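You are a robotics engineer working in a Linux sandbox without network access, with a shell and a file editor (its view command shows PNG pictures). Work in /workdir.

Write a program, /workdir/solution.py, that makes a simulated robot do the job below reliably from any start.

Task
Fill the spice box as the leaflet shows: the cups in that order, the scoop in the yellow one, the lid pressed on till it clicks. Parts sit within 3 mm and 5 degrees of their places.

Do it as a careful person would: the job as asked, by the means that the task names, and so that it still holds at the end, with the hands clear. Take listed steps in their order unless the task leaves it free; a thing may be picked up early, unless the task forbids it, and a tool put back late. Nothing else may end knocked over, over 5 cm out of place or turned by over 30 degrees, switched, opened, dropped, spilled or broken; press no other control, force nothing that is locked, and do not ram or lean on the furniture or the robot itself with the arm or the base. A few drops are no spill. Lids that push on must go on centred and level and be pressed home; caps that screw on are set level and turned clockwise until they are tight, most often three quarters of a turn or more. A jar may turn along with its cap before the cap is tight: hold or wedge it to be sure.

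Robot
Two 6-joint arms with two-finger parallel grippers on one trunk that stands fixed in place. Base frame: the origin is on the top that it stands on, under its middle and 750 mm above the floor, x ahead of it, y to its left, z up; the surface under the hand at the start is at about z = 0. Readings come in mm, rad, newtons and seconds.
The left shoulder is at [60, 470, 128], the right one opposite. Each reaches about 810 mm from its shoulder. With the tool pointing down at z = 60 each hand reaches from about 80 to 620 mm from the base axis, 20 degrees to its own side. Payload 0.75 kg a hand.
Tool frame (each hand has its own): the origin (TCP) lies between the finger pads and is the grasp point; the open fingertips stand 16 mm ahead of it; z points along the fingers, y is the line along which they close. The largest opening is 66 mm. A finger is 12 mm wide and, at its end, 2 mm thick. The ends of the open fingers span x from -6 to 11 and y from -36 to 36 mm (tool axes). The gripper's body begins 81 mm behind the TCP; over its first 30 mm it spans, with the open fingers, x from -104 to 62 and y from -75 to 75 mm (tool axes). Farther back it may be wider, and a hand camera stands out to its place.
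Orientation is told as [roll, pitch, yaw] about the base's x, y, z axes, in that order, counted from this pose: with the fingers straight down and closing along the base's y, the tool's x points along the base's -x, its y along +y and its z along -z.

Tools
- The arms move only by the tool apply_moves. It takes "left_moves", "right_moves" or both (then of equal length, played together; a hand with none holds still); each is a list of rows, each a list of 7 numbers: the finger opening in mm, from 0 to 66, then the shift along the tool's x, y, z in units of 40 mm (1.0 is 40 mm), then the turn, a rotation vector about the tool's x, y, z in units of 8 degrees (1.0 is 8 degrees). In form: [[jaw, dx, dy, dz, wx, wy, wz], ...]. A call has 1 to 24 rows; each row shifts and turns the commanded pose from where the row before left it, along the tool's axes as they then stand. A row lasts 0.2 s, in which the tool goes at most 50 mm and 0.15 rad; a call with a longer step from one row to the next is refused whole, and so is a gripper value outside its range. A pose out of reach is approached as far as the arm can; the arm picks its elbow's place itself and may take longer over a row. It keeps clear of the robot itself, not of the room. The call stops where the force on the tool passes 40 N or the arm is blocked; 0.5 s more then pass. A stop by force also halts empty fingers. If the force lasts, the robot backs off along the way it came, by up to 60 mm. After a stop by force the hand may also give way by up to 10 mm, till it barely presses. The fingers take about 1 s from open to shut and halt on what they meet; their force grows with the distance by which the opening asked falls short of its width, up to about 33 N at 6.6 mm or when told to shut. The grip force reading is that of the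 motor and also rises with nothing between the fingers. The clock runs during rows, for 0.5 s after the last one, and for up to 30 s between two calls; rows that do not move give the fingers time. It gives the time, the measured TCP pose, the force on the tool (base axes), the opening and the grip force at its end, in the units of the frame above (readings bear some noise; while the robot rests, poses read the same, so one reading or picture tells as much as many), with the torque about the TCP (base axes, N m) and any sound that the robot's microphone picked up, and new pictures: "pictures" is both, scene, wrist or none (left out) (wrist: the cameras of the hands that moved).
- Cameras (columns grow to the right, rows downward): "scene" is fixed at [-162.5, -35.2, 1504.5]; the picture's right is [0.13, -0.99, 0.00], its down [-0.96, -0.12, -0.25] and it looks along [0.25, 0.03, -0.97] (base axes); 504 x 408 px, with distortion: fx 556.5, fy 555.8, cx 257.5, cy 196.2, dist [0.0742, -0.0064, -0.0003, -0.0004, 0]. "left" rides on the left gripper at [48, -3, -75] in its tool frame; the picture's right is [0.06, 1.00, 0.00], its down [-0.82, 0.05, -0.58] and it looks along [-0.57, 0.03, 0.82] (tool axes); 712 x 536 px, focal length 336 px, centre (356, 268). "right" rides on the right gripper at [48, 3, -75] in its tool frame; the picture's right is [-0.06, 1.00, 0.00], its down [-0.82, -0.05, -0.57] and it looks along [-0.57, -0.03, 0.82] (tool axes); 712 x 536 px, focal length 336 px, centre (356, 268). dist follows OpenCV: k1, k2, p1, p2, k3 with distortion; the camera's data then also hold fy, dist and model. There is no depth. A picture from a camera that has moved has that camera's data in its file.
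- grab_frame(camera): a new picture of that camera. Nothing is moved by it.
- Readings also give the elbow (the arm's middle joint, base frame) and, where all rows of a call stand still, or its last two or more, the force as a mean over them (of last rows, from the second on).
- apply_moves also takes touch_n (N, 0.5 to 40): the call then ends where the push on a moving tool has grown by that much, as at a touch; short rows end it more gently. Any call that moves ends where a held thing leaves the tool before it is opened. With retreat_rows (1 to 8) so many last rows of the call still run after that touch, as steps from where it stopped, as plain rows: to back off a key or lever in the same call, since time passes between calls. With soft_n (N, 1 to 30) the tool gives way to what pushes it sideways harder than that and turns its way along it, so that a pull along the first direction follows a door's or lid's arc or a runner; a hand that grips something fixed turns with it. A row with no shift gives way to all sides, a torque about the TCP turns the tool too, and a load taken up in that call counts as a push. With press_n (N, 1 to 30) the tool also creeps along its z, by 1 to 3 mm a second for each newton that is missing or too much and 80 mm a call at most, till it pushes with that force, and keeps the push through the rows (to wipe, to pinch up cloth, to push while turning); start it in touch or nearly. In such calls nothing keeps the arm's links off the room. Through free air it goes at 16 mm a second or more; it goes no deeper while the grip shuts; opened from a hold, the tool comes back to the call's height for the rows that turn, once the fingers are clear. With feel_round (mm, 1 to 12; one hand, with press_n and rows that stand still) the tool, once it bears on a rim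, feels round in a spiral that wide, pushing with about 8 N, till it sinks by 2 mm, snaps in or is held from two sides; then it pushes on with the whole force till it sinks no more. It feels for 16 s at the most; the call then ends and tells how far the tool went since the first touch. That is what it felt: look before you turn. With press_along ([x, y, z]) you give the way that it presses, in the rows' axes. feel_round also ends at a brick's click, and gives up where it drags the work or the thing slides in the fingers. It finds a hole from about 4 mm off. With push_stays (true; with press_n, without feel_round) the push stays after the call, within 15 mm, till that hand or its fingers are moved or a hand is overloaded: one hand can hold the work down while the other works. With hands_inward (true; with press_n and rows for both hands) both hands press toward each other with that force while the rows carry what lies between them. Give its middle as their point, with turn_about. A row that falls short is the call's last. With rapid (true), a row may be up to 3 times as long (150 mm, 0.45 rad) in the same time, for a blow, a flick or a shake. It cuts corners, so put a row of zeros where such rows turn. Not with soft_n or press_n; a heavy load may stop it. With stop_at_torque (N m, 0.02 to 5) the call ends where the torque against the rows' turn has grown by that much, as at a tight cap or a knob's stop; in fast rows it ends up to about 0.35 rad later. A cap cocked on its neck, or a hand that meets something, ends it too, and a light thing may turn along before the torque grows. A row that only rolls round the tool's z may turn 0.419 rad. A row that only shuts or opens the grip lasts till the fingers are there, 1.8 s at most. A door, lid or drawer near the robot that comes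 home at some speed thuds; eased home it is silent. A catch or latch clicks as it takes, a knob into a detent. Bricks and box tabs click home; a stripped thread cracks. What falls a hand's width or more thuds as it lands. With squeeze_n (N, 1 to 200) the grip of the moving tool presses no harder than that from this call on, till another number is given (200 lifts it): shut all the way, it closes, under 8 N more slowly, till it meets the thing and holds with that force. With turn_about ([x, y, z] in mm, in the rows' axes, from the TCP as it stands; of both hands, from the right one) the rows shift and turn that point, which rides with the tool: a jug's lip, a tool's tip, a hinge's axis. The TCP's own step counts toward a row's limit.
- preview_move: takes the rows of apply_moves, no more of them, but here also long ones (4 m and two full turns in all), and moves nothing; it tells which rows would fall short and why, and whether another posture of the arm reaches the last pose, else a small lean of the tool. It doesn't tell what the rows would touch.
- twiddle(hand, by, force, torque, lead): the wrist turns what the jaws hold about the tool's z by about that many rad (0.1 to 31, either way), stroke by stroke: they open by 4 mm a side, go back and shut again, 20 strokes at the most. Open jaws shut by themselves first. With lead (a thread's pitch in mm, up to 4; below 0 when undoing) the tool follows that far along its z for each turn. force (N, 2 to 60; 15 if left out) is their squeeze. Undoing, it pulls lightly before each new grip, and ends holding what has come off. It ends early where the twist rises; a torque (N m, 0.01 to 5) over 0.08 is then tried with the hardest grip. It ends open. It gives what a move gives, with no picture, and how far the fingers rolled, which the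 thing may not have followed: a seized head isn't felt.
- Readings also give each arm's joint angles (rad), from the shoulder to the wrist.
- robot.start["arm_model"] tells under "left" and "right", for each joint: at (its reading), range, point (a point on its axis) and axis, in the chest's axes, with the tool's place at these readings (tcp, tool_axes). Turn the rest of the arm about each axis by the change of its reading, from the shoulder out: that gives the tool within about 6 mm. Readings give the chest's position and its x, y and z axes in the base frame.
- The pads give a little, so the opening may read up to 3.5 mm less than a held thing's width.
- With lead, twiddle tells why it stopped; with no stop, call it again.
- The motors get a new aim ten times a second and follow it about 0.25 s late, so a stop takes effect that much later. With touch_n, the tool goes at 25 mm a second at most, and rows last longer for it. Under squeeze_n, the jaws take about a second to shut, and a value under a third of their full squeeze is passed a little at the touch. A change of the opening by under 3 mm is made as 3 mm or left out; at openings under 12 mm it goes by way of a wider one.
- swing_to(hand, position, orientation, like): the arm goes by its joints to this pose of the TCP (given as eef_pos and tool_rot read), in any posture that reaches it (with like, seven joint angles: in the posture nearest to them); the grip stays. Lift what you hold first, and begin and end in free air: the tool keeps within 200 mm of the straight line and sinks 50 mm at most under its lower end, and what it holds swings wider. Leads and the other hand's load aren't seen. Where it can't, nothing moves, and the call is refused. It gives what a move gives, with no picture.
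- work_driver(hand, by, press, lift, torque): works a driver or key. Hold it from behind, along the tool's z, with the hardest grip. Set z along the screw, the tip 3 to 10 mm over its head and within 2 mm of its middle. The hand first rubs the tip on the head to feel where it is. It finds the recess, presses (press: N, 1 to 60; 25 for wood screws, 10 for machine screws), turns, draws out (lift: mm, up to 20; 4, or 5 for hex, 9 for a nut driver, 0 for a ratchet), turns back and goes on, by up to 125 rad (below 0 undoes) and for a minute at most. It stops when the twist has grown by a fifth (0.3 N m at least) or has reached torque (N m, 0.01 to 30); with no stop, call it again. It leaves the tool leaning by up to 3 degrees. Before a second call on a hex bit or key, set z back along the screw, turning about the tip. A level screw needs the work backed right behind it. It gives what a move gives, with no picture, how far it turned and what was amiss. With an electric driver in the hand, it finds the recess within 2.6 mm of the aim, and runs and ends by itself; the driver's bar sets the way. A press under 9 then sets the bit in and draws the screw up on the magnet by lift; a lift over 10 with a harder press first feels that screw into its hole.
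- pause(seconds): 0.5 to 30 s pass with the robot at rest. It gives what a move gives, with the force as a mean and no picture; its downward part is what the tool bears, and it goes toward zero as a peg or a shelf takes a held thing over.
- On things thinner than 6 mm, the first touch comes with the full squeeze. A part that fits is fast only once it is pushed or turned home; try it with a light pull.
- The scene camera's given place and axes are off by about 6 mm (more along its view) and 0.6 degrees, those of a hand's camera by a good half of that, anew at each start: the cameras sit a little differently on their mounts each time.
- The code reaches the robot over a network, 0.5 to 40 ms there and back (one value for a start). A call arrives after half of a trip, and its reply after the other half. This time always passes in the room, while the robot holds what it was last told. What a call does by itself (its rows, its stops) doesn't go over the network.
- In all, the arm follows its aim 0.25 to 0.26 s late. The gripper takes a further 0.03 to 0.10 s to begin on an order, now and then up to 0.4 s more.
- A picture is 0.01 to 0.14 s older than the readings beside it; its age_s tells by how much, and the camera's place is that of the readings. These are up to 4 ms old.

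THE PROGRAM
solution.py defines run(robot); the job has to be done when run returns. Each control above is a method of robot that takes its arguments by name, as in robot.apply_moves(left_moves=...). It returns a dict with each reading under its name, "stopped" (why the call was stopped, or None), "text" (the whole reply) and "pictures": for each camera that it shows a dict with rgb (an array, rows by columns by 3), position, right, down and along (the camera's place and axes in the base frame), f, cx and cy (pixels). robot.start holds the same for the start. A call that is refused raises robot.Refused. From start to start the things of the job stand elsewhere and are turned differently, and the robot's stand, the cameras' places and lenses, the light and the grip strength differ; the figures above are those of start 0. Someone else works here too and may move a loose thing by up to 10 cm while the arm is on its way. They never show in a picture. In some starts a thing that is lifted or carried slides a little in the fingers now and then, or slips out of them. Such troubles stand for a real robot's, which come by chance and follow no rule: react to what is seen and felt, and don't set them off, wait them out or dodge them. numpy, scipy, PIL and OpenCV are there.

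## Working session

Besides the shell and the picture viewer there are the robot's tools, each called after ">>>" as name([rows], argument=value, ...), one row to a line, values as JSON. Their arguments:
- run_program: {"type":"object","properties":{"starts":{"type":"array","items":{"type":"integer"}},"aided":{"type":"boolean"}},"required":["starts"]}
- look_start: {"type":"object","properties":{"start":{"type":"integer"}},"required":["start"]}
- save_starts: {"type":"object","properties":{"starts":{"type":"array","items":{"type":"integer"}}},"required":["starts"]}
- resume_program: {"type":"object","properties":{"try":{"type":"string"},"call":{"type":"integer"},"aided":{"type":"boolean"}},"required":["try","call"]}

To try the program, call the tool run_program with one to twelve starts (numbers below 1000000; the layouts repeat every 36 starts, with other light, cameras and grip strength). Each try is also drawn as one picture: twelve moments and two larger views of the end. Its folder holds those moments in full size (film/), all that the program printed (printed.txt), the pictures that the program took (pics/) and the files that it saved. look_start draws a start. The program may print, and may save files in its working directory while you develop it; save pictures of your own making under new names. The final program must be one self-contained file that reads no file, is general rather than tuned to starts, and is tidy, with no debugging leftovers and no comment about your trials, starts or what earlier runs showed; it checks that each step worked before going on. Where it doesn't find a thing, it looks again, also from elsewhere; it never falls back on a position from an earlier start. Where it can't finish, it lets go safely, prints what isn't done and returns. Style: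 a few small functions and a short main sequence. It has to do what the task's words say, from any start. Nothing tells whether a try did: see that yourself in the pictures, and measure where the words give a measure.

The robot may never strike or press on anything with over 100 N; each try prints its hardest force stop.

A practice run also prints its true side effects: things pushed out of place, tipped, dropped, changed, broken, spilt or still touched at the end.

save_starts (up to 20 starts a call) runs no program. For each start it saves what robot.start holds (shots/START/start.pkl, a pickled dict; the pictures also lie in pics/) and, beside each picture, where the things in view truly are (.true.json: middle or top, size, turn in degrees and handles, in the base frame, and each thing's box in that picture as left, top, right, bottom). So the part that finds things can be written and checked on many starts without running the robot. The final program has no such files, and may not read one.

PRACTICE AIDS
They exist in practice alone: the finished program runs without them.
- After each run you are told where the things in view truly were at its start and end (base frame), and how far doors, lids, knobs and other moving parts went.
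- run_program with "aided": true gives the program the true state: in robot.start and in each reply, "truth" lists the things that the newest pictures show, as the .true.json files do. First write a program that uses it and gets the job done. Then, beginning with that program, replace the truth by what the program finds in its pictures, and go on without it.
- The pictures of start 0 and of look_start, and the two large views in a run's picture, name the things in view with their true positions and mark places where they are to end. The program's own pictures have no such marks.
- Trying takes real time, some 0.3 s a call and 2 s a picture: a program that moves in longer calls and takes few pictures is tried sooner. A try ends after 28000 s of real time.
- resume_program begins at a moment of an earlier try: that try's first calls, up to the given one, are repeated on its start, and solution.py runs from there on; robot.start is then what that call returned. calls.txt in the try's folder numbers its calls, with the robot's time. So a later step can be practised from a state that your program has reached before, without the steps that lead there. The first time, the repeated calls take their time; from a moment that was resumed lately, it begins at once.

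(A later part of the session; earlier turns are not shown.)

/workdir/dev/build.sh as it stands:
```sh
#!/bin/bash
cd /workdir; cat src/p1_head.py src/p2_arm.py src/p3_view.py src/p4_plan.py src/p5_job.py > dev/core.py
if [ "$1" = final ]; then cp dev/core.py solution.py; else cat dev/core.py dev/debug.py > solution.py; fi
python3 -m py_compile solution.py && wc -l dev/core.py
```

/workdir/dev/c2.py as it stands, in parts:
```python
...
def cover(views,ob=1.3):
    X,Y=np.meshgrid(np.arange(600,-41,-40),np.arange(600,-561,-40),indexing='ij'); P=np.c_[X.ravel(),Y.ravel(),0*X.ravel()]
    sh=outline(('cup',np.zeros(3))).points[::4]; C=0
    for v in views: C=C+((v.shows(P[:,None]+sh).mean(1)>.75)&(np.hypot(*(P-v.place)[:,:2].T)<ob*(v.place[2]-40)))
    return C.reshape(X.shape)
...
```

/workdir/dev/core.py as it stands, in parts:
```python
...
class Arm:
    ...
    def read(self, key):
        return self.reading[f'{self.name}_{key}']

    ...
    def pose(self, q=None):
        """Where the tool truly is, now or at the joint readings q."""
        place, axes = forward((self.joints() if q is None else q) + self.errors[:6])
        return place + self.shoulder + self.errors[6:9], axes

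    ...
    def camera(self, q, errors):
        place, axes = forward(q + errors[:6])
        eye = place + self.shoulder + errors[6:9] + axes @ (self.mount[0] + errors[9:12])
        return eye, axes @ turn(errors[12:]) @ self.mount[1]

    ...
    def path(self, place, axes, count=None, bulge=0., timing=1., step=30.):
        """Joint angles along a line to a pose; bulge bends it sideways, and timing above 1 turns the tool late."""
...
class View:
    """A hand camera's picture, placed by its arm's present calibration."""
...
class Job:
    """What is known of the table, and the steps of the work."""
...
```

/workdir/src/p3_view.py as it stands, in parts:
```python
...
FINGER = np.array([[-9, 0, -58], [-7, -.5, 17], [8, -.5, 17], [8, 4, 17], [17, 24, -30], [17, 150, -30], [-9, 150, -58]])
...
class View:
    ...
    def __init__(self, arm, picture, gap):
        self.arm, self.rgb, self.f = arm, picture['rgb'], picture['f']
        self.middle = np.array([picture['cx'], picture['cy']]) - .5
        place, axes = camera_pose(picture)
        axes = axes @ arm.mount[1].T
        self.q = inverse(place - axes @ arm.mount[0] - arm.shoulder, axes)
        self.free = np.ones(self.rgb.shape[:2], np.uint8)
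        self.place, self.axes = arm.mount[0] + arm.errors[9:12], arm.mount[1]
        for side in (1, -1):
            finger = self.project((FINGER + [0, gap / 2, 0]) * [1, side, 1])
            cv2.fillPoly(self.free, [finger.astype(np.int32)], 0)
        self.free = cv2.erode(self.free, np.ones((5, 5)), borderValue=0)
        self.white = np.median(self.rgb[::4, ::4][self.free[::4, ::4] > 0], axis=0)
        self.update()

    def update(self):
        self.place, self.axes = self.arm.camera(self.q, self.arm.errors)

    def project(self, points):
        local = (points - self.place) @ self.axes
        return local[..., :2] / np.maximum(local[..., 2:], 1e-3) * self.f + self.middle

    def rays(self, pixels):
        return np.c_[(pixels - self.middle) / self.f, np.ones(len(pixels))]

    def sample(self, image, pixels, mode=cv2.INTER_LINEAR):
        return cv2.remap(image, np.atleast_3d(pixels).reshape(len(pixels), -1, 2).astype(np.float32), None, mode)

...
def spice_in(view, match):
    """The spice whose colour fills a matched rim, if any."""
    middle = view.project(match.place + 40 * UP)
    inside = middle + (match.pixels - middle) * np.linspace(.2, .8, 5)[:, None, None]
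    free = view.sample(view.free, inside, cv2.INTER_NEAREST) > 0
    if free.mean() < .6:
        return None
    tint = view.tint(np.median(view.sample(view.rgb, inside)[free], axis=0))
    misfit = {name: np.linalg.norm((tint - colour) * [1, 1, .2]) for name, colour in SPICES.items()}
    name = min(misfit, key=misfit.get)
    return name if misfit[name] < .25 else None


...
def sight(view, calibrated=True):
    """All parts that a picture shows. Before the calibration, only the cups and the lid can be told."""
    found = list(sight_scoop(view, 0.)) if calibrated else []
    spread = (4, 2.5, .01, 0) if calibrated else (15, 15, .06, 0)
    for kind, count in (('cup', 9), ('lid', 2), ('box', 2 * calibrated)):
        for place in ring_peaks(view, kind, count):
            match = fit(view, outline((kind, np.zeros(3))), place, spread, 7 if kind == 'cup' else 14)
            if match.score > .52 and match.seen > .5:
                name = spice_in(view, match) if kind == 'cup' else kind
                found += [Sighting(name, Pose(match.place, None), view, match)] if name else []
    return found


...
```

View /workdir/pics/false.png

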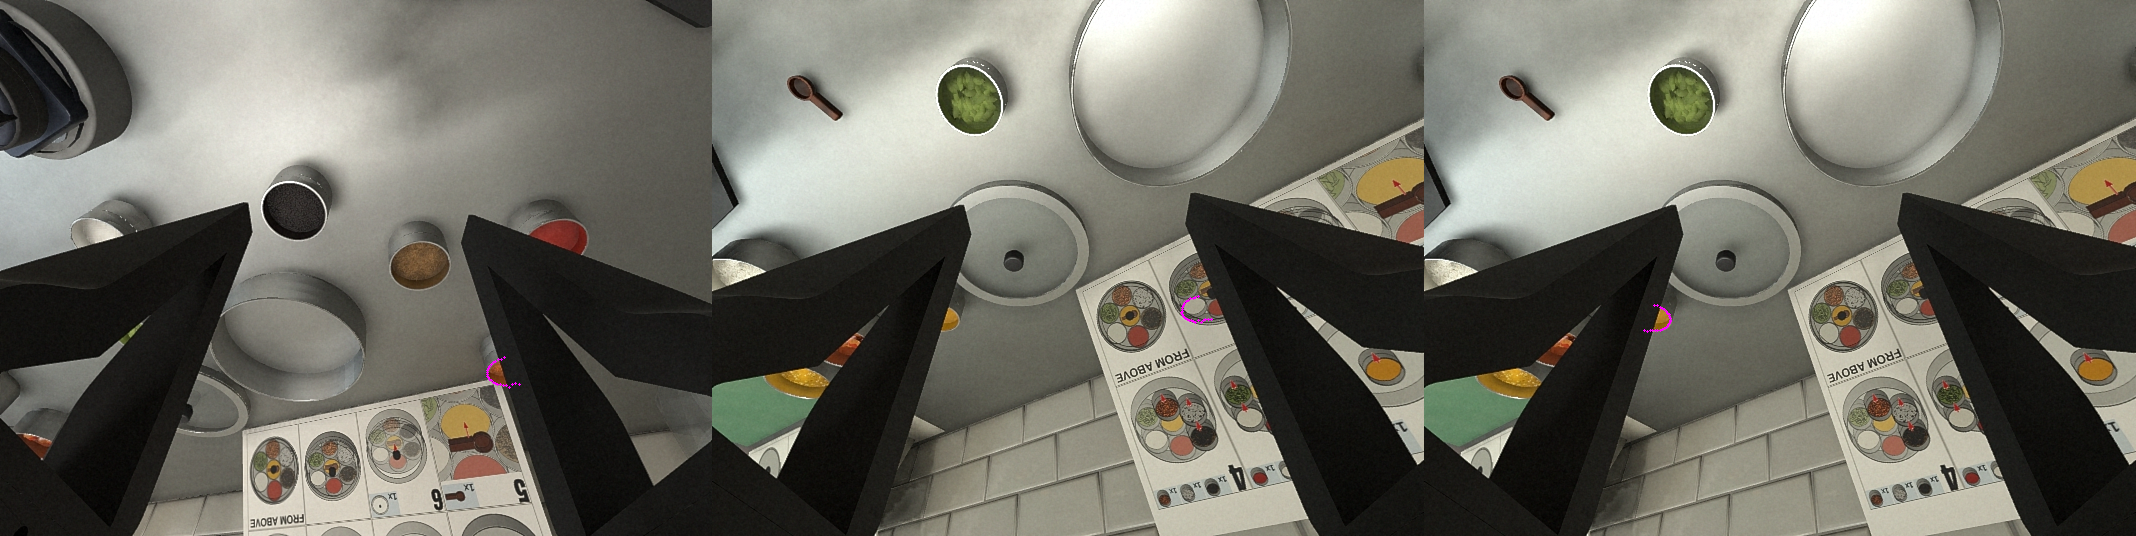

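```bash
cd /workdir; cat > dev/c6.py <<'E'
import sys,pickle,time,types,glob; sys.path.insert(0,'/workdir/dev')
from core import *
ims=[]
for st,k in((14,3),(1,20)):
  L=pickle.load(open(f'/workdir/runs/007_start{st}/log.pkl','rb')); S=L[0][1]
  job=Job(types.SimpleNamespace(start=S)); arms={a.name:a for a in job.arms}
  R=[r for tag,r in L[1:] if tag=='rand']; row=[]
  for r in (R[k],R[-k]):
    v=View(arms[r['hand']],r['pictures'][r['hand']],66); im=(255*(v.rgb/255.)**.6).astype(np.uint8)
    cs,_=cv2.findContours(v.free,cv2.RETR_LIST,cv2.CHAIN_APPROX_NONE); cv2.drawContours(im,cs,-1,(255,0,255),1); row.append(im[150:])
  ims.append(np.hstack(row))
cv2.imwrite('/workdir/pics/mask.png',np.vstack(ims)[:,:,::-1])
E
python3 dev/c6.py; head -50 runs/010_start14/out.txt | cut -c1-220 | grep -v look | tail -32
```

```text
   0 #0  > survey
   4 #2   follow r 12 [ 389.1 -440.   250.6] e [0.5 1.2 0.6] F [-7.8, 0.4, -6.8] gap 66.0
   8 #4   follow l 12 [303.7 336.2 263.1] e [-2.3 -0.2  1.1] F [8.8, -3.1, 4.0] gap 66.0
  16 #7   follow l 28 [340.9 464.  262.1] e [0.6 0.9 0.1] F [1.0, -0.1, 4.5] gap 66.0
  19 #9   follow l 9 [464.2 359.5 249.6] e [-1.  -2.1 -0.4] F [-12.0, 3.9, -6.6] gap 66.0
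  26 #12   follow l 27 [404.6 332.3 259.1] e [ 0.8  0.1 -2.9] F [10.3, -1.8, 3.6] gap 66.0
  29 #14   follow l 10 [290.8 178.9 262.8] e [1.4 1.3 0.8] F [-2.6, 4.1, -1.9] gap 66.0
  36 #17   follow l 27 [357.7 171.2 247.6] e [ 1.8 -0.8 -2.4] F [9.2, -8.9, 5.8] gap 66.0
  39 #19   follow l 9 [298.9 322.4 264.7] e [ 1.  -1.4  2.7] F [6.6, -6.4, 2.9] gap 66.0
  46 #22   follow l 28 [205.8 231.8 260.3] e [-0.8  0.6 -1.7] F [0.2, 0.3, 3.3] gap 66.0
  49 #24   follow l 7 [ 90.7 193.5 261.1] e [-2.   0.3 -0.9] F [-0.6, 6.7, -3.9] gap 66.0
  57 #27   follow l 28 [215.4 237.  260.2] e [-0.2  0.4 -1.8] F [-0.2, 0.1, 2.8] gap 66.0
  60 #29   follow l 9 [204.2  75.4 250. ] e [0.1 0.5 0. ] F [-4.7, 10.9, -6.7] gap 66.0
  66 #32   follow l 27 [144.3 108.3 259.7] e [ 1.  -0.6 -2.3] F [4.5, -12.8, 4.1] gap 66.0
  72 #34   follow l 21 [389.2 440.2 250.7] e [ 0.5 -1.   0.7] F [-8.5, 0.7, -5.1] gap 66.0
  76 #35   follow r 15 [ 303.1 -336.4  263.6] e [-2.9  0.2  1.6] F [8.2, 1.6, 3.0] gap 66.0
  84 #38   follow r 28 [ 340.3 -463.4  262. ] e [ 0.1 -0.2 -0. ] F [0.5, 0.8, 2.6] gap 66.0
  86 #40   follow r 9 [ 466.2 -360.2  248.7] e [ 0.8  0.9 -1.3] F [-11.3, -3.1, -6.6] gap 66.0
  93 #43   follow r 27 [ 404.  -332.2  259.3] e [ 0.3  0.2 -2.7] F [2.5, 0.7, -1.7] gap 66.0
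  96 #45   follow r 10 [ 288.5 -179.3  261.9] e [-0.5  0.1 -0.1] F [-7.3, -8.0, -5.5] gap 66.0
 103 #48   follow r 27 [ 358.9 -173.5  247.9] e [ 1.  -1.7 -2.1] F [-2.2, -3.0, -0.3] gap 66.0
 106 #50   follow r 9 [ 298.7 -323.6  263.6] e [-0.   0.7  1.6] F [6.8, 5.7, 2.5] gap 66.0
 114 #53   follow r 28 [ 205.5 -231.7  262.8] e [-0.9 -0.4  0.8] F [1.5, 0.4, 4.6] gap 66.0
 117 #55   follow r 7 [  90.3 -192.   263.4] e [-0.7  0.6  1.4] F [-1.7, -7.2, -4.3] gap 66.0
 124 #58   follow r 28 [ 216.1 -236.1  262.5] e [ 0.9 -0.7  0.5] F [-0.9, -1.0, 1.4] gap 66.0
 127 #60   follow r 9 [202.8 -75.3 250. ] e [-0.3  0.8  0. ] F [-2.5, -10.7, -6.5] gap 66.0
 135 #63   follow r 27 [ 144.4 -109.6  259.2] e [-0.1  0.1 -2.8] F [-1.0, -0.6, 0.5] gap 66.0
```

View /workdir/pics/mask.png

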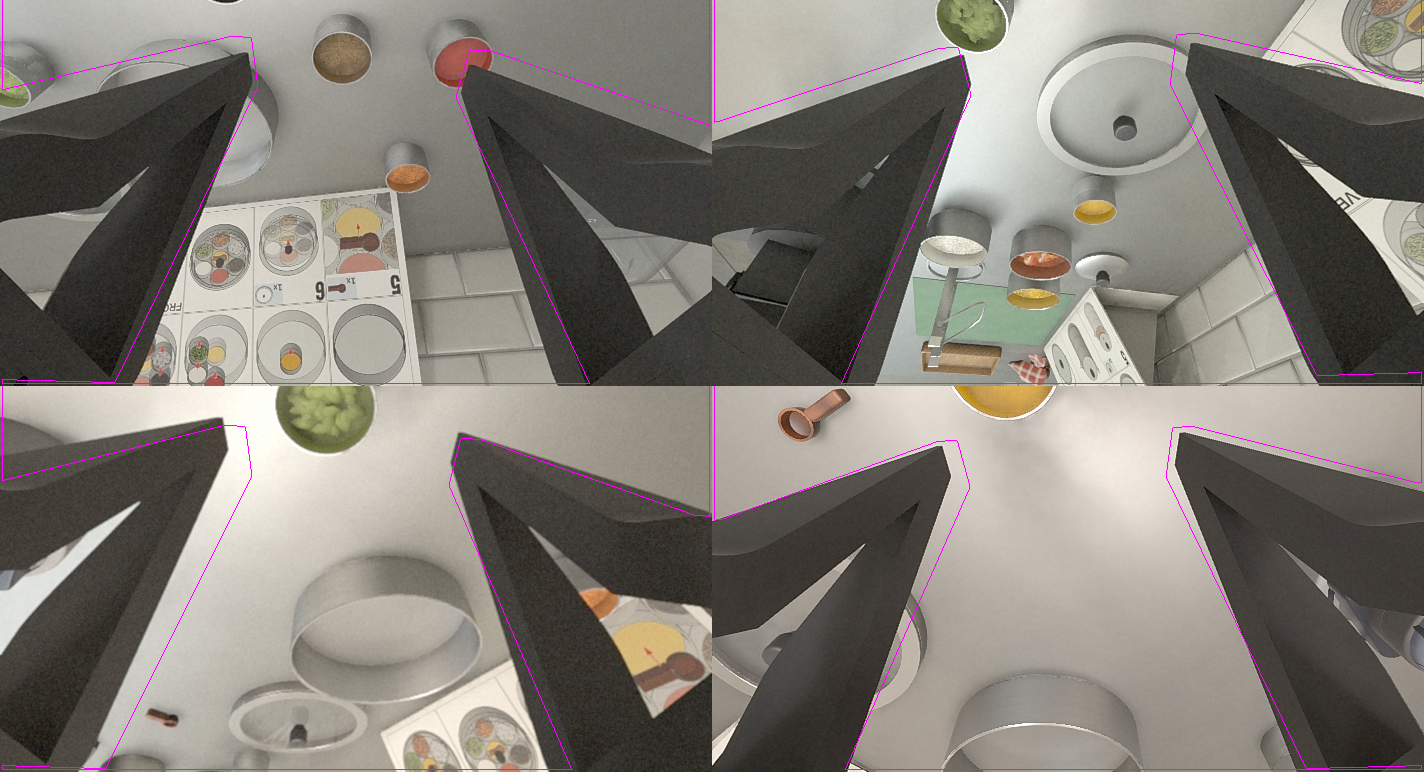

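```bash
cd /workdir; python3 - <<'E'
p='src/p3_view.py'; s=open(p).read()
a=s.index("        self.free = np.ones(self.rgb.shape[:2], np.uint8)"); b=s.index("    def project(self")
s=s[:a]+'''        self.update()

    def update(self):
        """Place the camera, and mark as free what the fingers don't cover."""
        self.place, self.axes = self.arm.camera(self.q, self.arm.errors)
        place, axes = self.arm.pose(self.q)
        free = np.ones(self.rgb.shape[:2], np.uint8)
        for side in (1, -1):
            finger = self.project(place + (FINGER + [0, self.gap / 2, 0]) * [1, side, 1] @ axes.T)
            cv2.fillPoly(free, [finger.astype(np.int32)], 0)
        self.free = cv2.erode(free, np.ones((7, 7)), borderValue=0)
        self.white = np.median(self.rgb[::4, ::4][self.free[::4, ::4] > 0], axis=0)

'''+s[b:]
s=s.replace("self.arm, self.rgb, self.f = arm, picture['rgb'], picture['f']","self.arm, self.gap, self.rgb, self.f = arm, gap, picture['rgb'], picture['f']")
s=s.replace("if match.score > .52 and match.seen > .5:","if match.score > .52 and match.seen > (.65 if kind == 'cup' else .5):")
s=s.replace("""    free = view.sample(view.free, inside, cv2.INTER_NEAREST) > 0
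    if free.mean() < .6:
        return None
    tint = view.tint(np.median(view.sample(view.rgb, inside)[free], axis=0))
""","""    tint = view.tint(np.median(view.sample(view.rgb, inside).reshape(-1, 3), axis=0))
""")
open(p,'w').write(s)
E
dev/build.sh; python3 dev/c4.py 2>&1 | grep -v '^\[(\[' | tail -40
```

```text
1026 dev/core.py
[6, 5, 2, 3, 3, 3, 8, 15, 0] 50 6.231700420379639
[-2.05  0.67 -0.7   4.99 -0.49 -5.08] [-2.3   1.43  0.08 -2.82  4.1   0.55] [-0.21 -0.12 -0.08]
[-0.94  0.02  0.01  2.38  1.51  1.4 ] [ 2.3  -1.43 -0.9  -0.39  1.82  3.9 ] [-0.17 -0.04 -0.  ]
[6, 5, 2, 2, 3, 5, 7, 15, 14] 70 17.48689866065979
[-1.95  0.78 -0.58  4.97 -0.63 -5.03] [-2.13 -0.2   0.57 -3.2   3.93 -0.12] [-0.26 -0.06 -0.08]
[-0.98 -0.01  0.09  2.39  1.43  1.38] [ 2.13  0.2  -0.94 -0.72  1.79  3.7 ] [-0.17 -0.01 -0.  ]
26.22582697868347
{'turmeric': [-3.3, 4.3], 'chilli': [0.2, 4.0], 'lentil': [-0.5, 1.7], 'scoop': [-3.1, 3.3], 'cardamom': [0.4, 3.7], 'box': [-0.5, 2.5], 'salt': [-4.2, 1.1], 'mustard': [1.6, 2.0], 'cumin': [0.6, 4.0], 'lid': [-2.4, 1.8]}
false [('box', [347.0, -192.0, -9.0], np.float64(0.54))]
[1, 14, 3, 8, 12, 13, 5, 14, 0] 77 6.15263819694519
[-0.09  0.12 -0.15  1.45  0.07 -0.24] [-0.3  -1.06  0.15  3.49 -0.8  -1.59] [0.05 0.02 0.  ]
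[ 0.33 -0.01 -0.31 -1.14 -0.55 -0.98] [ 0.3   1.06 -0.66  0.51 -3.38 -0.2 ] [-0.01 -0.12  0.02]
[2, 14, 4, 8, 12, 14, 4, 13, 18] 96 18.069115161895752
[-0.15  0.24 -0.17  1.46  0.04 -0.24] [ 0.17 -1.23  0.31  3.43 -0.78 -2.  ] [0.05 0.03 0.  ]
[ 0.36 -0.08 -0.29 -1.17 -0.56 -0.94] [-0.17  1.23 -0.92  0.43 -3.42 -0.15] [-0.   -0.11  0.02]
28.05711579322815
{'turmeric': [6.1, -0.2], 'chilli': [2.3, -0.9], 'lentil': [2.3, -0.2], 'scoop': [4.9, -0.2], 'cardamom': [3.7, -0.3], 'box': [4.0, -1.2], 'salt': [4.2, 0.7], 'mustard': [3.7, -1.3], 'cumin': [2.0, -0.9], 'lid': [5.2, 0.4]}
false []
```

>>> run_program(starts=[1,14], aided=true)

```text
start 1: the program ran to its end; ended at 1120 s after 649 calls; force stops 0; side effects: none; picture: runs/011_start1/film.png
truly, at the start (base frame, mm): turmeric cup middle [96.0, -241.0, 20.0], turned -155.0 degrees; chilli cup middle [148.0, 317.0, 20.0], turned 1.0 degrees; salt cup middle [372.0, -365.0, 20.0], turned 90.0 degrees; cardamom cup middle [132.0, 183.0, 20.0], turned 6.0 degrees; lentil cup middle [414.0, 173.0, 20.0], turned 117.0 degrees; mustard cup middle [372.0, 393.0, 20.0], turned 96.0 degrees; cumin cup middle [230.0, 422.0, 20.0], turned 95.0 degrees; spice scoop middle [205.0, -295.0, 5.0], turned 169.0 degrees; spice box lid middle [359.0, -205.0, 18.0], turned -102.0 degrees; spice box middle [310.0, 25.0, 23.0], turned -90.0 degrees; spice box leaflet middle [584.0, 25.0, 133.0], turned -90.0 degrees; rice tin middle [231.0, -490.0, 23.0], turned -90.0 degrees; stew tin middle [361.0, -500.0, 23.0], turned -90.0 degrees
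truly, at the end (base frame, mm): turmeric cup middle [307.0, 31.0, 24.0], turned -163.0 degrees; chilli cup middle [367.0, 27.0, 24.0], turned -133.0 degrees; salt cup middle [337.0, -26.0, 24.0], turned 42.0 degrees; cardamom cup middle [281.0, -24.0, 24.0], turned 141.0 degrees; lentil cup middle [414.0, 173.0, 20.0], turned 117.0 degrees; mustard cup middle [372.0, 393.0, 20.0], turned 96.0 degrees; cumin cup middle [230.0, 422.0, 20.0], turned 95.0 degrees; spice scoop middle [205.0, -295.0, 5.0], turned 169.0 degrees; spice box lid middle [359.0, -205.0, 18.0], turned -102.0 degrees; stew tin middle [361.0, -500.0, 23.0], turned -90.0 degrees; pan lid middle [570.0, 485.0, 106.0], turned -94.0 degrees; tiffin lid middle [483.0, -555.0, 18.0], turned -90.0 degrees; clear tub middle [570.0, 485.0, 50.0], turned -94.0 degrees; rice tin middle [231.0, -490.0, 23.0], turned -90.0 degrees; dal tin middle [376.0, -630.0, 23.0], turned -90.0 degrees; tiffin carrier middle [237.0, -630.0, 70.0], turned -90.0 degrees
salt: the box is not where it was
salt: the box is not where it was
salt: the box is not where it was
salt: the box is not where it was
salt: the box is not where it was
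salt: the box is not where it was
salt: the box is not where it was
salt: stopped in row 9 (right hand): the held thing left the tool; the commanded pose is now the measured one
Stopped: the cumin could not be put in its place. Not done: cumin, mustard, lentil, scoop, lid.

start 14: the program ran to its end; ended at 1319 s after 843 calls; force stops 0; side effects: none; picture: runs/011_start14/film.png
truly, at the start (base frame, mm): turmeric cup middle [398.0, -348.0, 20.0], turned 180.0 degrees; chilli cup middle [275.0, 312.0, 20.0], turned -178.0 degrees; salt cup middle [116.0, -59.0, 20.0], turned -6.0 degrees; cardamom cup middle [225.0, -126.0, 20.0], turned -169.0 degrees; lentil cup middle [432.0, 252.0, 20.0], turned -19.0 degrees; mustard cup middle [159.0, 124.0, 20.0], turned -12.0 degrees; cumin cup middle [252.0, 202.0, 20.0], turned 84.0 degrees; spice scoop middle [147.0, -252.0, 5.0], turned 6.0 degrees; spice box lid middle [385.0, -210.0, 18.0], turned -90.0 degrees; spice box middle [310.0, 25.0, 23.0], turned -90.0 degrees; spice box leaflet middle [584.0, 25.0, 133.0], turned -90.0 degrees; stew tin middle [361.0, -500.0, 23.0], turned -90.0 degrees; rice tin middle [231.0, -490.0, 23.0], turned -90.0 degrees; tiffin lid middle [483.0, -555.0, 18.0], turned -90.0 degrees
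truly, at the end (base frame, mm): turmeric cup middle [321.0, 19.0, 24.0], turned 101.0 degrees; chilli cup middle [378.0, 15.0, 24.0], turned 24.0 degrees; salt cup middle [345.0, -32.0, 24.0], turned 115.0 degrees; cardamom cup middle [289.0, -30.0, 24.0], turned -176.0 degrees; lentil cup middle [262.0, 19.0, 24.0], turned 158.0 degrees; mustard cup middle [294.0, 72.0, 24.0], turned 3.0 degrees; cumin cup middle [351.0, 68.0, 24.0], turned 30.0 degrees; spice scoop middle [322.0, 18.0, 36.0], turned -91.0 degrees; spice box lid middle [385.0, -210.0, 18.0], turned -90.0 degrees; pan lid middle [570.0, 485.0, 106.0], turned -94.0 degrees; stew tin middle [361.0, -500.0, 23.0], turned -90.0 degrees; clear tub middle [570.0, 485.0, 50.0], turned -94.0 degrees; tiffin lid middle [483.0, -555.0, 18.0], turned -90.0 degrees; rice tin middle [231.0, -490.0, 23.0], turned -90.0 degrees; dal tin middle [376.0, -630.0, 23.0], turned -90.0 degrees; tiffin carrier middle [237.0, -630.0, 70.0], turned -90.0 degrees
scoop: the scoop is not in its place
Stopped: the scoop could not be put in its place. Not done: scoop, lid.
```

```bash
cd /workdir; wc -l runs/011_start*/out.txt; sed -n '51,175p' runs/011_start1/out.txt | cut -c1-210
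```

```text
   979 runs/011_start1/out.txt
  1508 runs/011_start14/out.txt
  2487 total
 136 #64   look view 23 right
 136 #64   calibrate {'turmeric': 5, 'cardamom': 7, 'salt': 7, 'chilli': 3, 'cumin': 6, 'mustard': 6, 'lentil': 7, 'lid': 11} 
      left [-2.18  0.6  -0.62  4.9  -0.65 -4.96] [-1.1  1.5  0.9 -3.   3.9  0.5] [-0.27 -0.11 -0.08] 
      right [-1.15 -0.04  0.09  2.35  1.45  1.43] [ 1.1 -1.5 -0.2 -0.6  2.7  3.9] [ 0.04  0.04 -0.01]
 136 #64   calibrate {'turmeric': 6, 'cardamom': 6, 'salt': 7, 'chilli': 3, 'cumin': 6, 'mustard': 5, 'lentil': 8, 'lid': 12, 'box': 8} 
      left [-1.97  0.66 -0.58  4.96 -0.59 -5.03] [-2.2 -0.1  0.3 -3.2  3.9  0.3] [-0.25 -0.1  -0.08] 
      right [-0.92  0.02  0.09  2.33  1.46  1.4 ] [ 2.2  0.1 -0.1 -0.6  1.9  4. ] [-0.1   0.03 -0.  ]
 136 #64   note turm[-3.4  3.1] cumi[0.4 3.5] lent[-0.4  2. ] card[-0.7  3.8] box[-0.3  2.9] salt[-4.   1.5] chil[-1.2  4.3] must[1.4 2.2] scoo[-3.1  3. ] yaw 168.5/169.0 lid[-2.4  1.5]
 136 #64  > put_in turmeric
 136 #64   plan turmeric cost 1.3 right lean 12 flip False yaws [ 75. 165.] from [  93. -238.    0.] to [310.  28.   4.]
 136 #64   > pick turmeric
 164 #65    follow r 11 [  96.7 -225.4  108.3] e [ 0.2 -0.7 -0.3] F [1.3, 8.1, 0.7] gap 66.0
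 164 #66    look view 24 right
 164 #66    note scoo[-2.5  2.5] yaw 169.0/169.0
 164 #66    > search turmeric
 169 #67     follow r 14 [  91.6 -190.9  263.9] e [ 0.7 -0.2  1.8] F [-1.5, -2.2, -4.7] gap 66.0
 169 #68     look view 25 right
 169 #68     note salt[-3.3  0.9] turm[-3.   3.2] scoo[-4.6  3.5] yaw 169.5/169.0 lid[-2.6  1.6]
 169 #68   plan turmeric cost 0.7 right lean 0 flip False yaws [75. 60.] from [ 154. -203.    0.] to [310.  28.   4.]
 169 #68   > pick turmeric
 173 #69    follow r 16 [ 152.8 -203.4  113.1] e [1.1 1.1 3.1] F [0.5, 0.9, 4.6] gap 66.0
 173 #70    look view 26 right
 173 #70    note turm[-2.9  3.2]
 176 #71    follow r 6 [ 152.5 -205.5   70.1] e [-1.1  0.8  0.1] F [-0.2, 0.1, 4.3] gap 66.0
 176 #72    look view 27 right
 176 #72    note turm[-3.3  2.5]
 177 #73    follow r 1 [ 153.5 -206.5   63.1] e [-0.9 -0.6 -0.9] F [-0.9, 0.5, 3.6] gap 66.0
 179 #74    follow r 7 [ 152.9 -204.6   45.3] e [0.7 0.5 0.3] F [1.3, 0.5, 4.3] gap 66.0
 181 #75    grip (0, 20) gap 55.0 17.9 [ 152.6 -204.9   44. ] F [0.5, 1.1, 9.6]
 183 #76   follow r 8 [ 153.3 -204.2  109.9] e [ 0.8 -0.5 -0.1] F [1.2, 0.3, -7.6] gap 55.0
 187 #77   follow r 16 [310.4  25.2 105.1] e [-0.4 -1.9 -4.9] F [-8.9, -18.0, -3.7] gap 55.0
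 188 #78   follow r 2 [310.6  25.4  98.1] e [ 0.3 -0.1 -1.9] F [-1.7, -0.6, 1.2] gap 55.0
 188 #78   > line_up cup
 188 #79    look view 28 right
 188 #79    fit 48 reach 20 at [310.69  27.36  53.95] shift [-0.9   0.03 -0.16] tilt [-0.9  0.2  0. ] score 0.62 seen 0.73
 188 #79    fit 96 reach 14 at [309.17  27.69  -1.07] shift [-0.53 -0.17 -1.07] tilt [-0.  0.  0.] score 0.56 seen 0.50
 189 #80    follow r 1 [309.5  27.1  95.5] e [-0.8  0.5 -2.5] F [0.4, -0.8, 1.6] gap 55.0
 190 #81    follow r 1 [309.5  27.4  94.5] e [-0.5  0.7 -3.5] F [0.8, 1.9, 1.7] gap 55.0
 191 #82    follow r 1 [310.1  27.2  93.3] e [-0.3  0.1 -4.8] F [7.6, 14.6, 2.6] gap 55.0
 192 #83    follow r 1 [310.1  27.6  98.3] e [0.2 0.3 0.2] F [-3.0, -7.8, -5.4] gap 55.0
 194 #84   follow r 5 [308.6  25.3  69.1] e [-1.2  0.3 -8.1] F [-5.8, -14.1, -1.7] gap 55.0
 194 #85   look view 29 right
 194 #85   fit 48 reach 20 at [307.19  25.38  25.55] shift [-0.06 -0.25  0.28] tilt [-3.   1.6  0. ] score 0.56 seen 0.73
 196 #86   follow r 6 [308.5  24.3  50.3] e [-1.  -0.3 -2.6] F [1.1, 2.5, 3.8] gap 55.0
 196 #86   > line_up cup
 196 #87    look view 30 right
 196 #87    fit 48 reach 20 at [306.78  24.63   6.47] shift [-0.14  0.08  0.11] tilt [-2.7  1.7  0. ] score 0.67 seen 0.73
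 196 #87    fit 96 reach 14 at [308.42  27.18   1.12] shift [-0.75 -0.51  1.12] tilt [0. 0. 0.] score 0.45 seen 0.28
 197 #88    follow r 2 [310.3  25.8  48.7] e [-0.3 -1.4 -4.2] F [8.7, 18.9, -0.7] gap 55.0
 198 #89    follow r 1 [310.1  25.6  48.8] e [-0.7 -1.  -4.1] F [8.6, 17.3, 0.4] gap 55.0
 199 #90    follow r 1 [310.   25.5  48.9] e [-0.7 -1.  -4. ] F [5.0, 10.4, -2.8] gap 54.7
 200 #91    follow r 1 [310.   25.6  49.2] e [-0.5 -0.9 -3.7] F [5.1, 7.8, -2.5] gap 54.7
 201 #92    follow r 1 [309.9  25.7  49.6] e [-0.5 -0.8 -3.3] F [3.8, 7.5, -2.7] gap 54.7
 202 #93    follow r 1 [309.8  25.   48.7] e [-1.2 -1.  -4.2] F [9.1, 18.1, -0.2] gap 54.7
 203 #94    follow r 1 [309.9  25.4  49.1] e [-0.7 -0.9 -3.8] F [4.3, 6.4, -4.8] gap 54.7
 204 #95    follow r 1 [309.8  25.6  49.4] e [-0.6 -0.8 -3.5] F [4.4, 7.7, -2.4] gap 54.7
 205 #96    follow r 1 [309.8  25.7  49.8] e [-0.5 -0.8 -3.1] F [3.9, 8.3, -2.5] gap 54.7
 205 #97    look view 31 right
 205 #97    fit 48 reach 20 at [310.4   29.16   6.4 ] shift [0.86 1.28 0.18] tilt [ 1.6 -1.1  0. ] score 0.60 seen 0.73
 205 #97    fit 96 reach 14 at [307.79  27.1    1.39] shift [-0.63 -0.08  1.39] tilt [0. 0. 0.] score 0.46 seen 0.26
 206 #98    follow r 1 [308.   24.5  50.1] e [-0.8 -0.2 -2.9] F [5.7, 11.0, -3.6] gap 54.7
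 207 #99    follow r 1 [308.1  24.6  50.6] e [-0.7 -0.3 -2.4] F [-1.5, -1.3, -5.1] gap 54.7
 208 #100    follow r 1 [309.   26.1  53.9] e [ 0.9 -0.5  3.4] F [4.2, 8.9, -1.5] gap 54.7
 209 #101    follow r 1 [307.   22.5  53.1] e [-3.2 -0.3 -0.8] F [-1.1, -1.8, -4.5] gap 54.7
 210 #102    follow r 1 [308.3  24.9  53.5] e [-0.5 -0.3  0.4] F [8.2, 15.0, -0.2] gap 54.7
 211 #103    follow r 1 [307.9  24.6  52.6] e [-0.9 -0.1 -0.9] F [8.0, 16.5, -0.8] gap 54.7
 212 #104    follow r 1 [308.3  25.2  52.7] e [-0.1 -0.3  0.1] F [7.5, 17.3, 0.0] gap 54.7
 212 #104   > set_down
 213 #105    follow r 2 [307.8  24.4  48.5] e [-0.1  0.1  1.9] F [-0.8, -4.0, 2.9] gap 54.7
 214 #106    grip (59,) gap 58.9 0.0 [308.1  23.7  45.1] F [-6.1, -13.4, -1.1]
 216 #107   follow r 7 [307.7  24.1  99.7] e [ 0.2  0.5 -5.3] F [-3.6, -6.4, -2.3] gap 58.9
 217 #108   grip (66,) gap 65.8 0.1 [308.   24.9 100.8] F [-6.9, -13.4, -3.4]
 217 #109   look view 32 right
 217 #109   fit 144 reach 14 at [308.09  27.58  -0.32] shift [ 0.29  0.48 -0.32] tilt [0.  0.1 0. ] score 0.55 seen 0.71
 217 #109   fit 96 reach 5 at [308.07  27.73  -0.43] shift [-0.02  0.15 -0.1 ] tilt [0. 0. 0.] score 0.49 seen 0.56
 217 #109   fit 48 reach 10 at [308.14  27.35   4.22] shift [ 0.07 -0.37  0.65] tilt [0. 0. 0.] score 0.65 seen 1.00
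 217 #109   inspect turm[ 0.1 -0.4] 
           TRUE turm[0. 0. 0.]
 217 #109  > put_in cardamom
 217 #109   plan cardamom cost 0.1 left lean 0 flip False yaws [285.  60.] from [131. 187.   0.] to [279. -22.   4.]
 217 #109   > pick cardamom
 224 #111    follow r 25 [ 385.  -441.5  256.3] e [-3.7  0.2  6.3] F [-6.5, 0.1, -4.4] gap 65.8
 229 #112    follow l 20 [131.7 190.4 110.4] e [-1.4  1.4  0.4] F [-0.9, 8.6, -0.2] gap 66.0
 229 #113    look view 33 left
 229 #113    note card[-1.1  2.9]
 232 #114    follow l 6 [130.8 186.1  70.4] e [ 1.8 -0.1  0.4] F [1.6, -1.6, 5.0] gap 66.0
 232 #115    look view 34 left
 232 #115    note card[-0.8  3.5]
 233 #116    follow l 1 [130.  189.4  63.9] e [-1.1 -0.3 -0.2] F [-0.1, 0.1, 1.6] gap 66.0
 235 #117    follow l 7 [131.7 188.3  43.4] e [ 0.4  1.  -1.6] F [-0.9, -1.7, 4.4] gap 66.0
 236 #118    follow l 1 [131.  190.8  42.1] e [-2.2  1.  -3. ] F [3.1, -7.7, -3.7] gap 66.0
 237 #119    follow l 1 [129.5 189.3  44.1] e [-1.2 -0.9 -1. ] F [2.0, -8.4, -1.9] gap 66.0
 238 #120    follow l 1 [130.3 188.2  44.4] e [ 0.1 -0.4  0.4] F [2.2, -4.8, -1.6] gap 66.0
 239 #121    grip (0, 20) gap 54.3 19.1 [130.7 187.4  44.9] F [2.3, -7.6, -1.0]
 242 #122   follow l 8 [131.2 187.7 111.6] e [-0.2  0.6  0.7] F [0.4, 0.0, -7.4] gap 54.3
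 250 #124   follow l 23 [279.1 -23.7 109.2] e [ 1.2 -0.9 -1.7] F [-9.3, 17.6, -5.6] gap 54.3
 251 #125   follow l 3 [278.4 -22.5  97.1] e [-1.4 -0.1 -3.8] F [-1.9, 2.8, -1.1] gap 54.3
 251 #125   > line_up cup
 251 #126    look view 35 left
 251 #126    fit 48 reach 20 at [278.75 -20.21  54.16] shift [-0.22  0.72  2.17] tilt [-0.9  0.5  0. ] score 0.56 seen 0.71
 251 #126    fit 144 reach 14 at [308.81  27.3    1.5 ] shift [ 0.72 -0.28  1.5 ] tilt [-0.   0.1  0. ] score 0.47 seen 0.52
 252 #127    follow l 1 [280.  -24.1  97. ] e [-0.6 -0.1 -0.1] F [1.0, -2.9, 1.9] gap 54.3
 253 #128    follow l 1 [280.1 -24.   96.8] e [-0.6 -0.  -0.2] F [1.2, -1.9, 1.9] gap 54.3
 254 #129    follow l 1 [280.2 -24.2  96.7] e [-0.4 -0.1 -0.1] F [-0.5, -0.4, 0.3] gap 54.3
 256 #130   follow l 5 [280.5 -23.8  80.6] e [1.4 0.3 4.9] F [-1.4, 2.2, 1.2] gap 54.3
 256 #131   look view 36 left
 256 #131   fit 48 reach 20 at [280.58 -21.94  38.23] shift [-0.21 -0.58  0.52] tilt [-0.8  0.8  0. ] score 0.55 seen 0.71
 259 #132   follow l 10 [281.1 -25.   56.6] e [ 1.3 -0.   5.5] F [1.1, -3.2, 3.7] gap 54.3
 259 #132   > line_up cup
 259 #133    look view 37 left
 259 #133    fit 48 reach 20 at [281.56 -23.59  14.2 ] shift [ 0.07  0.12 -0.05] tilt [-1.4  0.3  0. ] score 0.51 seen 0.71
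 259 #133    fit 144 reach 14 at [308.52  27.77   1.07] shift [-0.29  0.47  1.07] tilt [ 0.1 -0.2  0. ] score 0.40 seen 0.61
 260 #134    follow l 1 [280.9 -25.1  50.6] e [ 1.3 -0.3 -0.7] F [-0.4, 1.4, 2.7] gap 54.3
 261 #135    follow l 1 [280.9 -25.   50.4] e [ 1.1 -0.2 -0.2] F [-0.7, 1.5, 2.7] gap 54.3
 262 #136    follow l 1 [281.  -25.   50.1] e [ 1.2 -0.1 -0.3] F [-1.6, 1.6, 1.5] gap 54.3
 262 #137    follow l 1 [281.1 -24.8  49.8] e [ 1.   0.1 -0.3] F [-2.9, 6.5, 0.8] gap 54.3
 264 #138    follow l 1 [281.1 -24.8  49.6] e [ 1.1  0.  -0.2] F [-3.5, 7.6, 0.4] gap 54.3
 264 #139    follow l 1 [281.2 -24.8  48.8] e [ 1.1  0.1 -0.8] F [-5.1, 9.8, -0.6] gap 54.3
 265 #140    follow l 1 [281.2 -24.9  48.7] e [ 1.1  0.1 -0.1] F [-4.3, 9.1, -0.6] gap 54.3
 266 #141    follow l 1 [281.2 -24.8  48.8] e [ 1.2  0.1 -2.5] F [4.1, -8.4, 0.2] gap 54.3
 266 #141   > set_down
 268 #142    follow l 1 [281.3 -24.7  48.1] e [0.5 0.1 2.9] F [-5.1, 7.5, 5.0] gap 54.3
 269 #143    follow l 1 [281.3 -24.7  48.1] e [ 0.4 -0.   2.9] F [-6.0, 11.2, 2.6] gap 54.3
 270 #144    follow l 1 [281.4 -24.8  48.1] e [0.6 0.  2.9] F [-5.9, 11.5, 4.0] gap 54.3
 271 #145    grip (59,) gap 59.1 0.0 [280.9 -23.9  42.7] F [-5.2, 10.8, -0.6]
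```

```bash
cd /workdir; grep -n -E "put_in|plan|PRINT|inspect|TRUE|!!" runs/011_start1/out.txt | cut -c1-190 | sed -n '9,200p' | awk 'NR<=75'
```

```text
184:           TRUE turm[0. 0. 0.] card[0.6 1.6 0. ]
185: 274 #148  > put_in salt
186: 274 #148   plan salt cost 0.1 right lean 0 flip False yaws [ 60. 120.] from [ 369. -364.    0.] to [338. -21.   4.]
240: 325 #188   PRINT salt: the box is not where it was
249: 337 #194   plan salt cost 0.1 right lean 0 flip False yaws [ 90. 120.] from [ 226. -106.    0.] to [336. -19.   4.]
283: 366 #217   PRINT salt: the box is not where it was
292: 378 #223   plan salt cost 0.1 right lean 0 flip False yaws [ 60. 120.] from [ 223. -106.    0.] to [337. -21.   4.]
326: 408 #246   PRINT salt: the box is not where it was
335: 420 #252   plan salt cost 0.1 right lean 0 flip False yaws [ 90. 120.] from [ 224. -109.    0.] to [337. -23.   4.]
381: 454 #283   PRINT salt: the box is not where it was
390: 466 #289   plan salt cost 0.1 right lean 0 flip False yaws [ 90. 120.] from [ 224. -109.    0.] to [337. -23.   4.]
431: 499 #317   PRINT salt: the box is not where it was
440: 510 #323   plan salt cost 0.1 right lean 0 flip False yaws [105. 120.] from [ 226. -112.    0.] to [337. -23.   4.]
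474: 536 #344   PRINT salt: the box is not where it was
483: 548 #350   plan salt cost 0.1 right lean 0 flip False yaws [ 90. 120.] from [ 224. -111.    0.] to [337. -23.   4.]
515: 574 #371   PRINT salt: the box is not where it was
524: 586 #377   plan salt cost 0.1 right lean 0 flip False yaws [ 90. 120.] from [ 225. -110.    0.] to [337. -23.   4.]
537: 601 #387   !! stopped stopped in row 9 (right hand): the held thing left the tool; the commanded pose is now the measured one
538: 601 #387   PRINT salt: stopped in row 9 (right hand): the held thing left the tool; the commanded pose is now the measured one
544: 605 #391   plan salt cost 0.1 right lean 0 flip False yaws [ 60. 120.] from [ 209. -130.    0.] to [338. -21.   4.]
594: 640 #420   inspect turm[-3.4  6.1] card[-1.1  1.2] salt[0.5 1.1] 
595:           TRUE turm[-4.  6.  0.] card[-1.4  0.6  0. ] salt[0.4 1.6 0. ]
596: 640 #420  > put_in chilli
597: 640 #420   plan chilli cost 2.6 left lean 24 flip False yaws [315. 180.] from [147. 321.   0.] to [367.  27.   4.]
669: 702 #469   inspect turm[-3.   6.5] card[-0.6  1.6] salt[-2.  -1.2] chil[-0.5  2.4] 
670:           TRUE turm[-4.  6.  0.] card[-1.4  0.6  0. ] salt[-2.6 -1.4  0. ] chil[-1.2  3.   0. ]
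671: 702 #469   plan chilli cost 0.2 left lean 0 flip False yaws [180. 180.] from [365.  30.   4.] to [366.  27.   4.]
681: 705 #471    inspect turm[-3.2  6.8] card[-1.2  1.8] salt[-2.2 -0.9] chil[-0.6  2.8] 
682:           TRUE turm[-4.  6.  0.] card[-1.4  0.6  0. ] salt[-2.6 -1.4  0. ] chil[-1.2  3.   0. ]
691: 707 #473    inspect turm[-2.5  6.6] card[-0.   1.8] salt[-2.2 -0.9] chil[-0.3  2.6] 
692:           TRUE turm[-4.  6.  0.] card[-1.4  0.6  0. ] salt[-2.6 -1.4  0. ] chil[-1.2  3.   0. ]
721: 724 #489   inspect turm[-2.6  6.6] card[-0.2  1.7] salt[-1.7 -1. ] chil[-0.7  1.9] 
722:           TRUE turm[-4.  6.  0.] card[-1.4  0.6  0. ] salt[-2.6 -1.4  0. ] chil[-1.2  2.   0. ]
723: 724 #489   plan chilli cost 0.2 left lean 0 flip False yaws [180. 180.] from [366.  29.   4.] to [366.  28.   4.]
733: 725 #491    inspect turm[-2.6  6.6] card[-0.2  1.7] salt[-1.7 -1. ] chil[-0.6  1.9] 
734:           TRUE turm[-4.  6.  0.] card[-1.4  0.6  0. ] salt[-2.6 -1.4  0. ] chil[-1.2  2.   0. ]
743: 727 #493    inspect turm[-2.5  6.6] card[0.  1.8] salt[-1.7 -1. ] chil[-0.7  1.9] 
744:           TRUE turm[-4.  6.  0.] card[-1.4  0.6  0. ] salt[-2.6 -1.4  0. ] chil[-1.2  2.   0. ]
774: 748 #512   inspect turm[-2.9  6.4] card[-0.5  1.6] salt[-2.1 -1.2] chil[-0.6  1.7] 
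775:           TRUE turm[-4.  6.  0.] card[-1.4  0.6  0. ] salt[-2.6 -1.4  0. ] chil[-1.2  2.   0. ]
776: 748 #512  > put_in cumin
777: 748 #512   plan cumin cost 0.1 left lean 0 flip False yaws [345. 240.] from [230. 426.   0.] to [338.  77.   4.]
796: 784 #526   plan cumin cost 0.1 left lean 0 flip False yaws [345. 240.] from [230. 425.   0.] to [338.  76.   4.]
811: 812 #536   plan cumin cost 0.1 left lean 0 flip False yaws [345. 240.] from [230. 426.   0.] to [338.  76.   4.]
826: 841 #546   plan cumin cost 0.1 left lean 0 flip False yaws [345. 240.] from [230. 426.   0.] to [338.  76.   4.]
841: 869 #556   plan cumin cost 0.1 left lean 0 flip False yaws [345. 240.] from [230. 425.   0.] to [338.  75.   4.]
856: 898 #566   plan cumin cost 0.1 left lean 0 flip False yaws [345. 240.] from [230. 425.   0.] to [338.  76.   4.]
871: 926 #576   plan cumin cost 0.1 left lean 0 flip False yaws [345. 240.] from [230. 426.   0.] to [338.  76.   4.]
890: 959 #589   plan cumin cost 0.1 left lean 0 flip False yaws [345. 240.] from [230. 426.   0.] to [338.  75.   4.]
909: 992 #602   plan cumin cost 0.1 left lean 0 flip False yaws [345. 240.] from [230. 426.   0.] to [338.  75.   4.]
928:1025 #615   plan cumin cost 0.1 left lean 0 flip False yaws [345. 240.] from [230. 426.   0.] to [338.  76.   4.]
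947:1058 #628   plan cumin cost 0.1 left lean 0 flip False yaws [345. 240.] from [230. 425.   0.] to [338.  76.   4.]
962:1086 #638   plan cumin cost 0.1 left lean 0 flip False yaws [345. 240.] from [230. 425.   0.] to [338.  76.   4.]
977:1115 #648  PRINT Stopped: the cumin could not be put in its place. Not done: cumin, mustard, lentil, scoop, lid.
```

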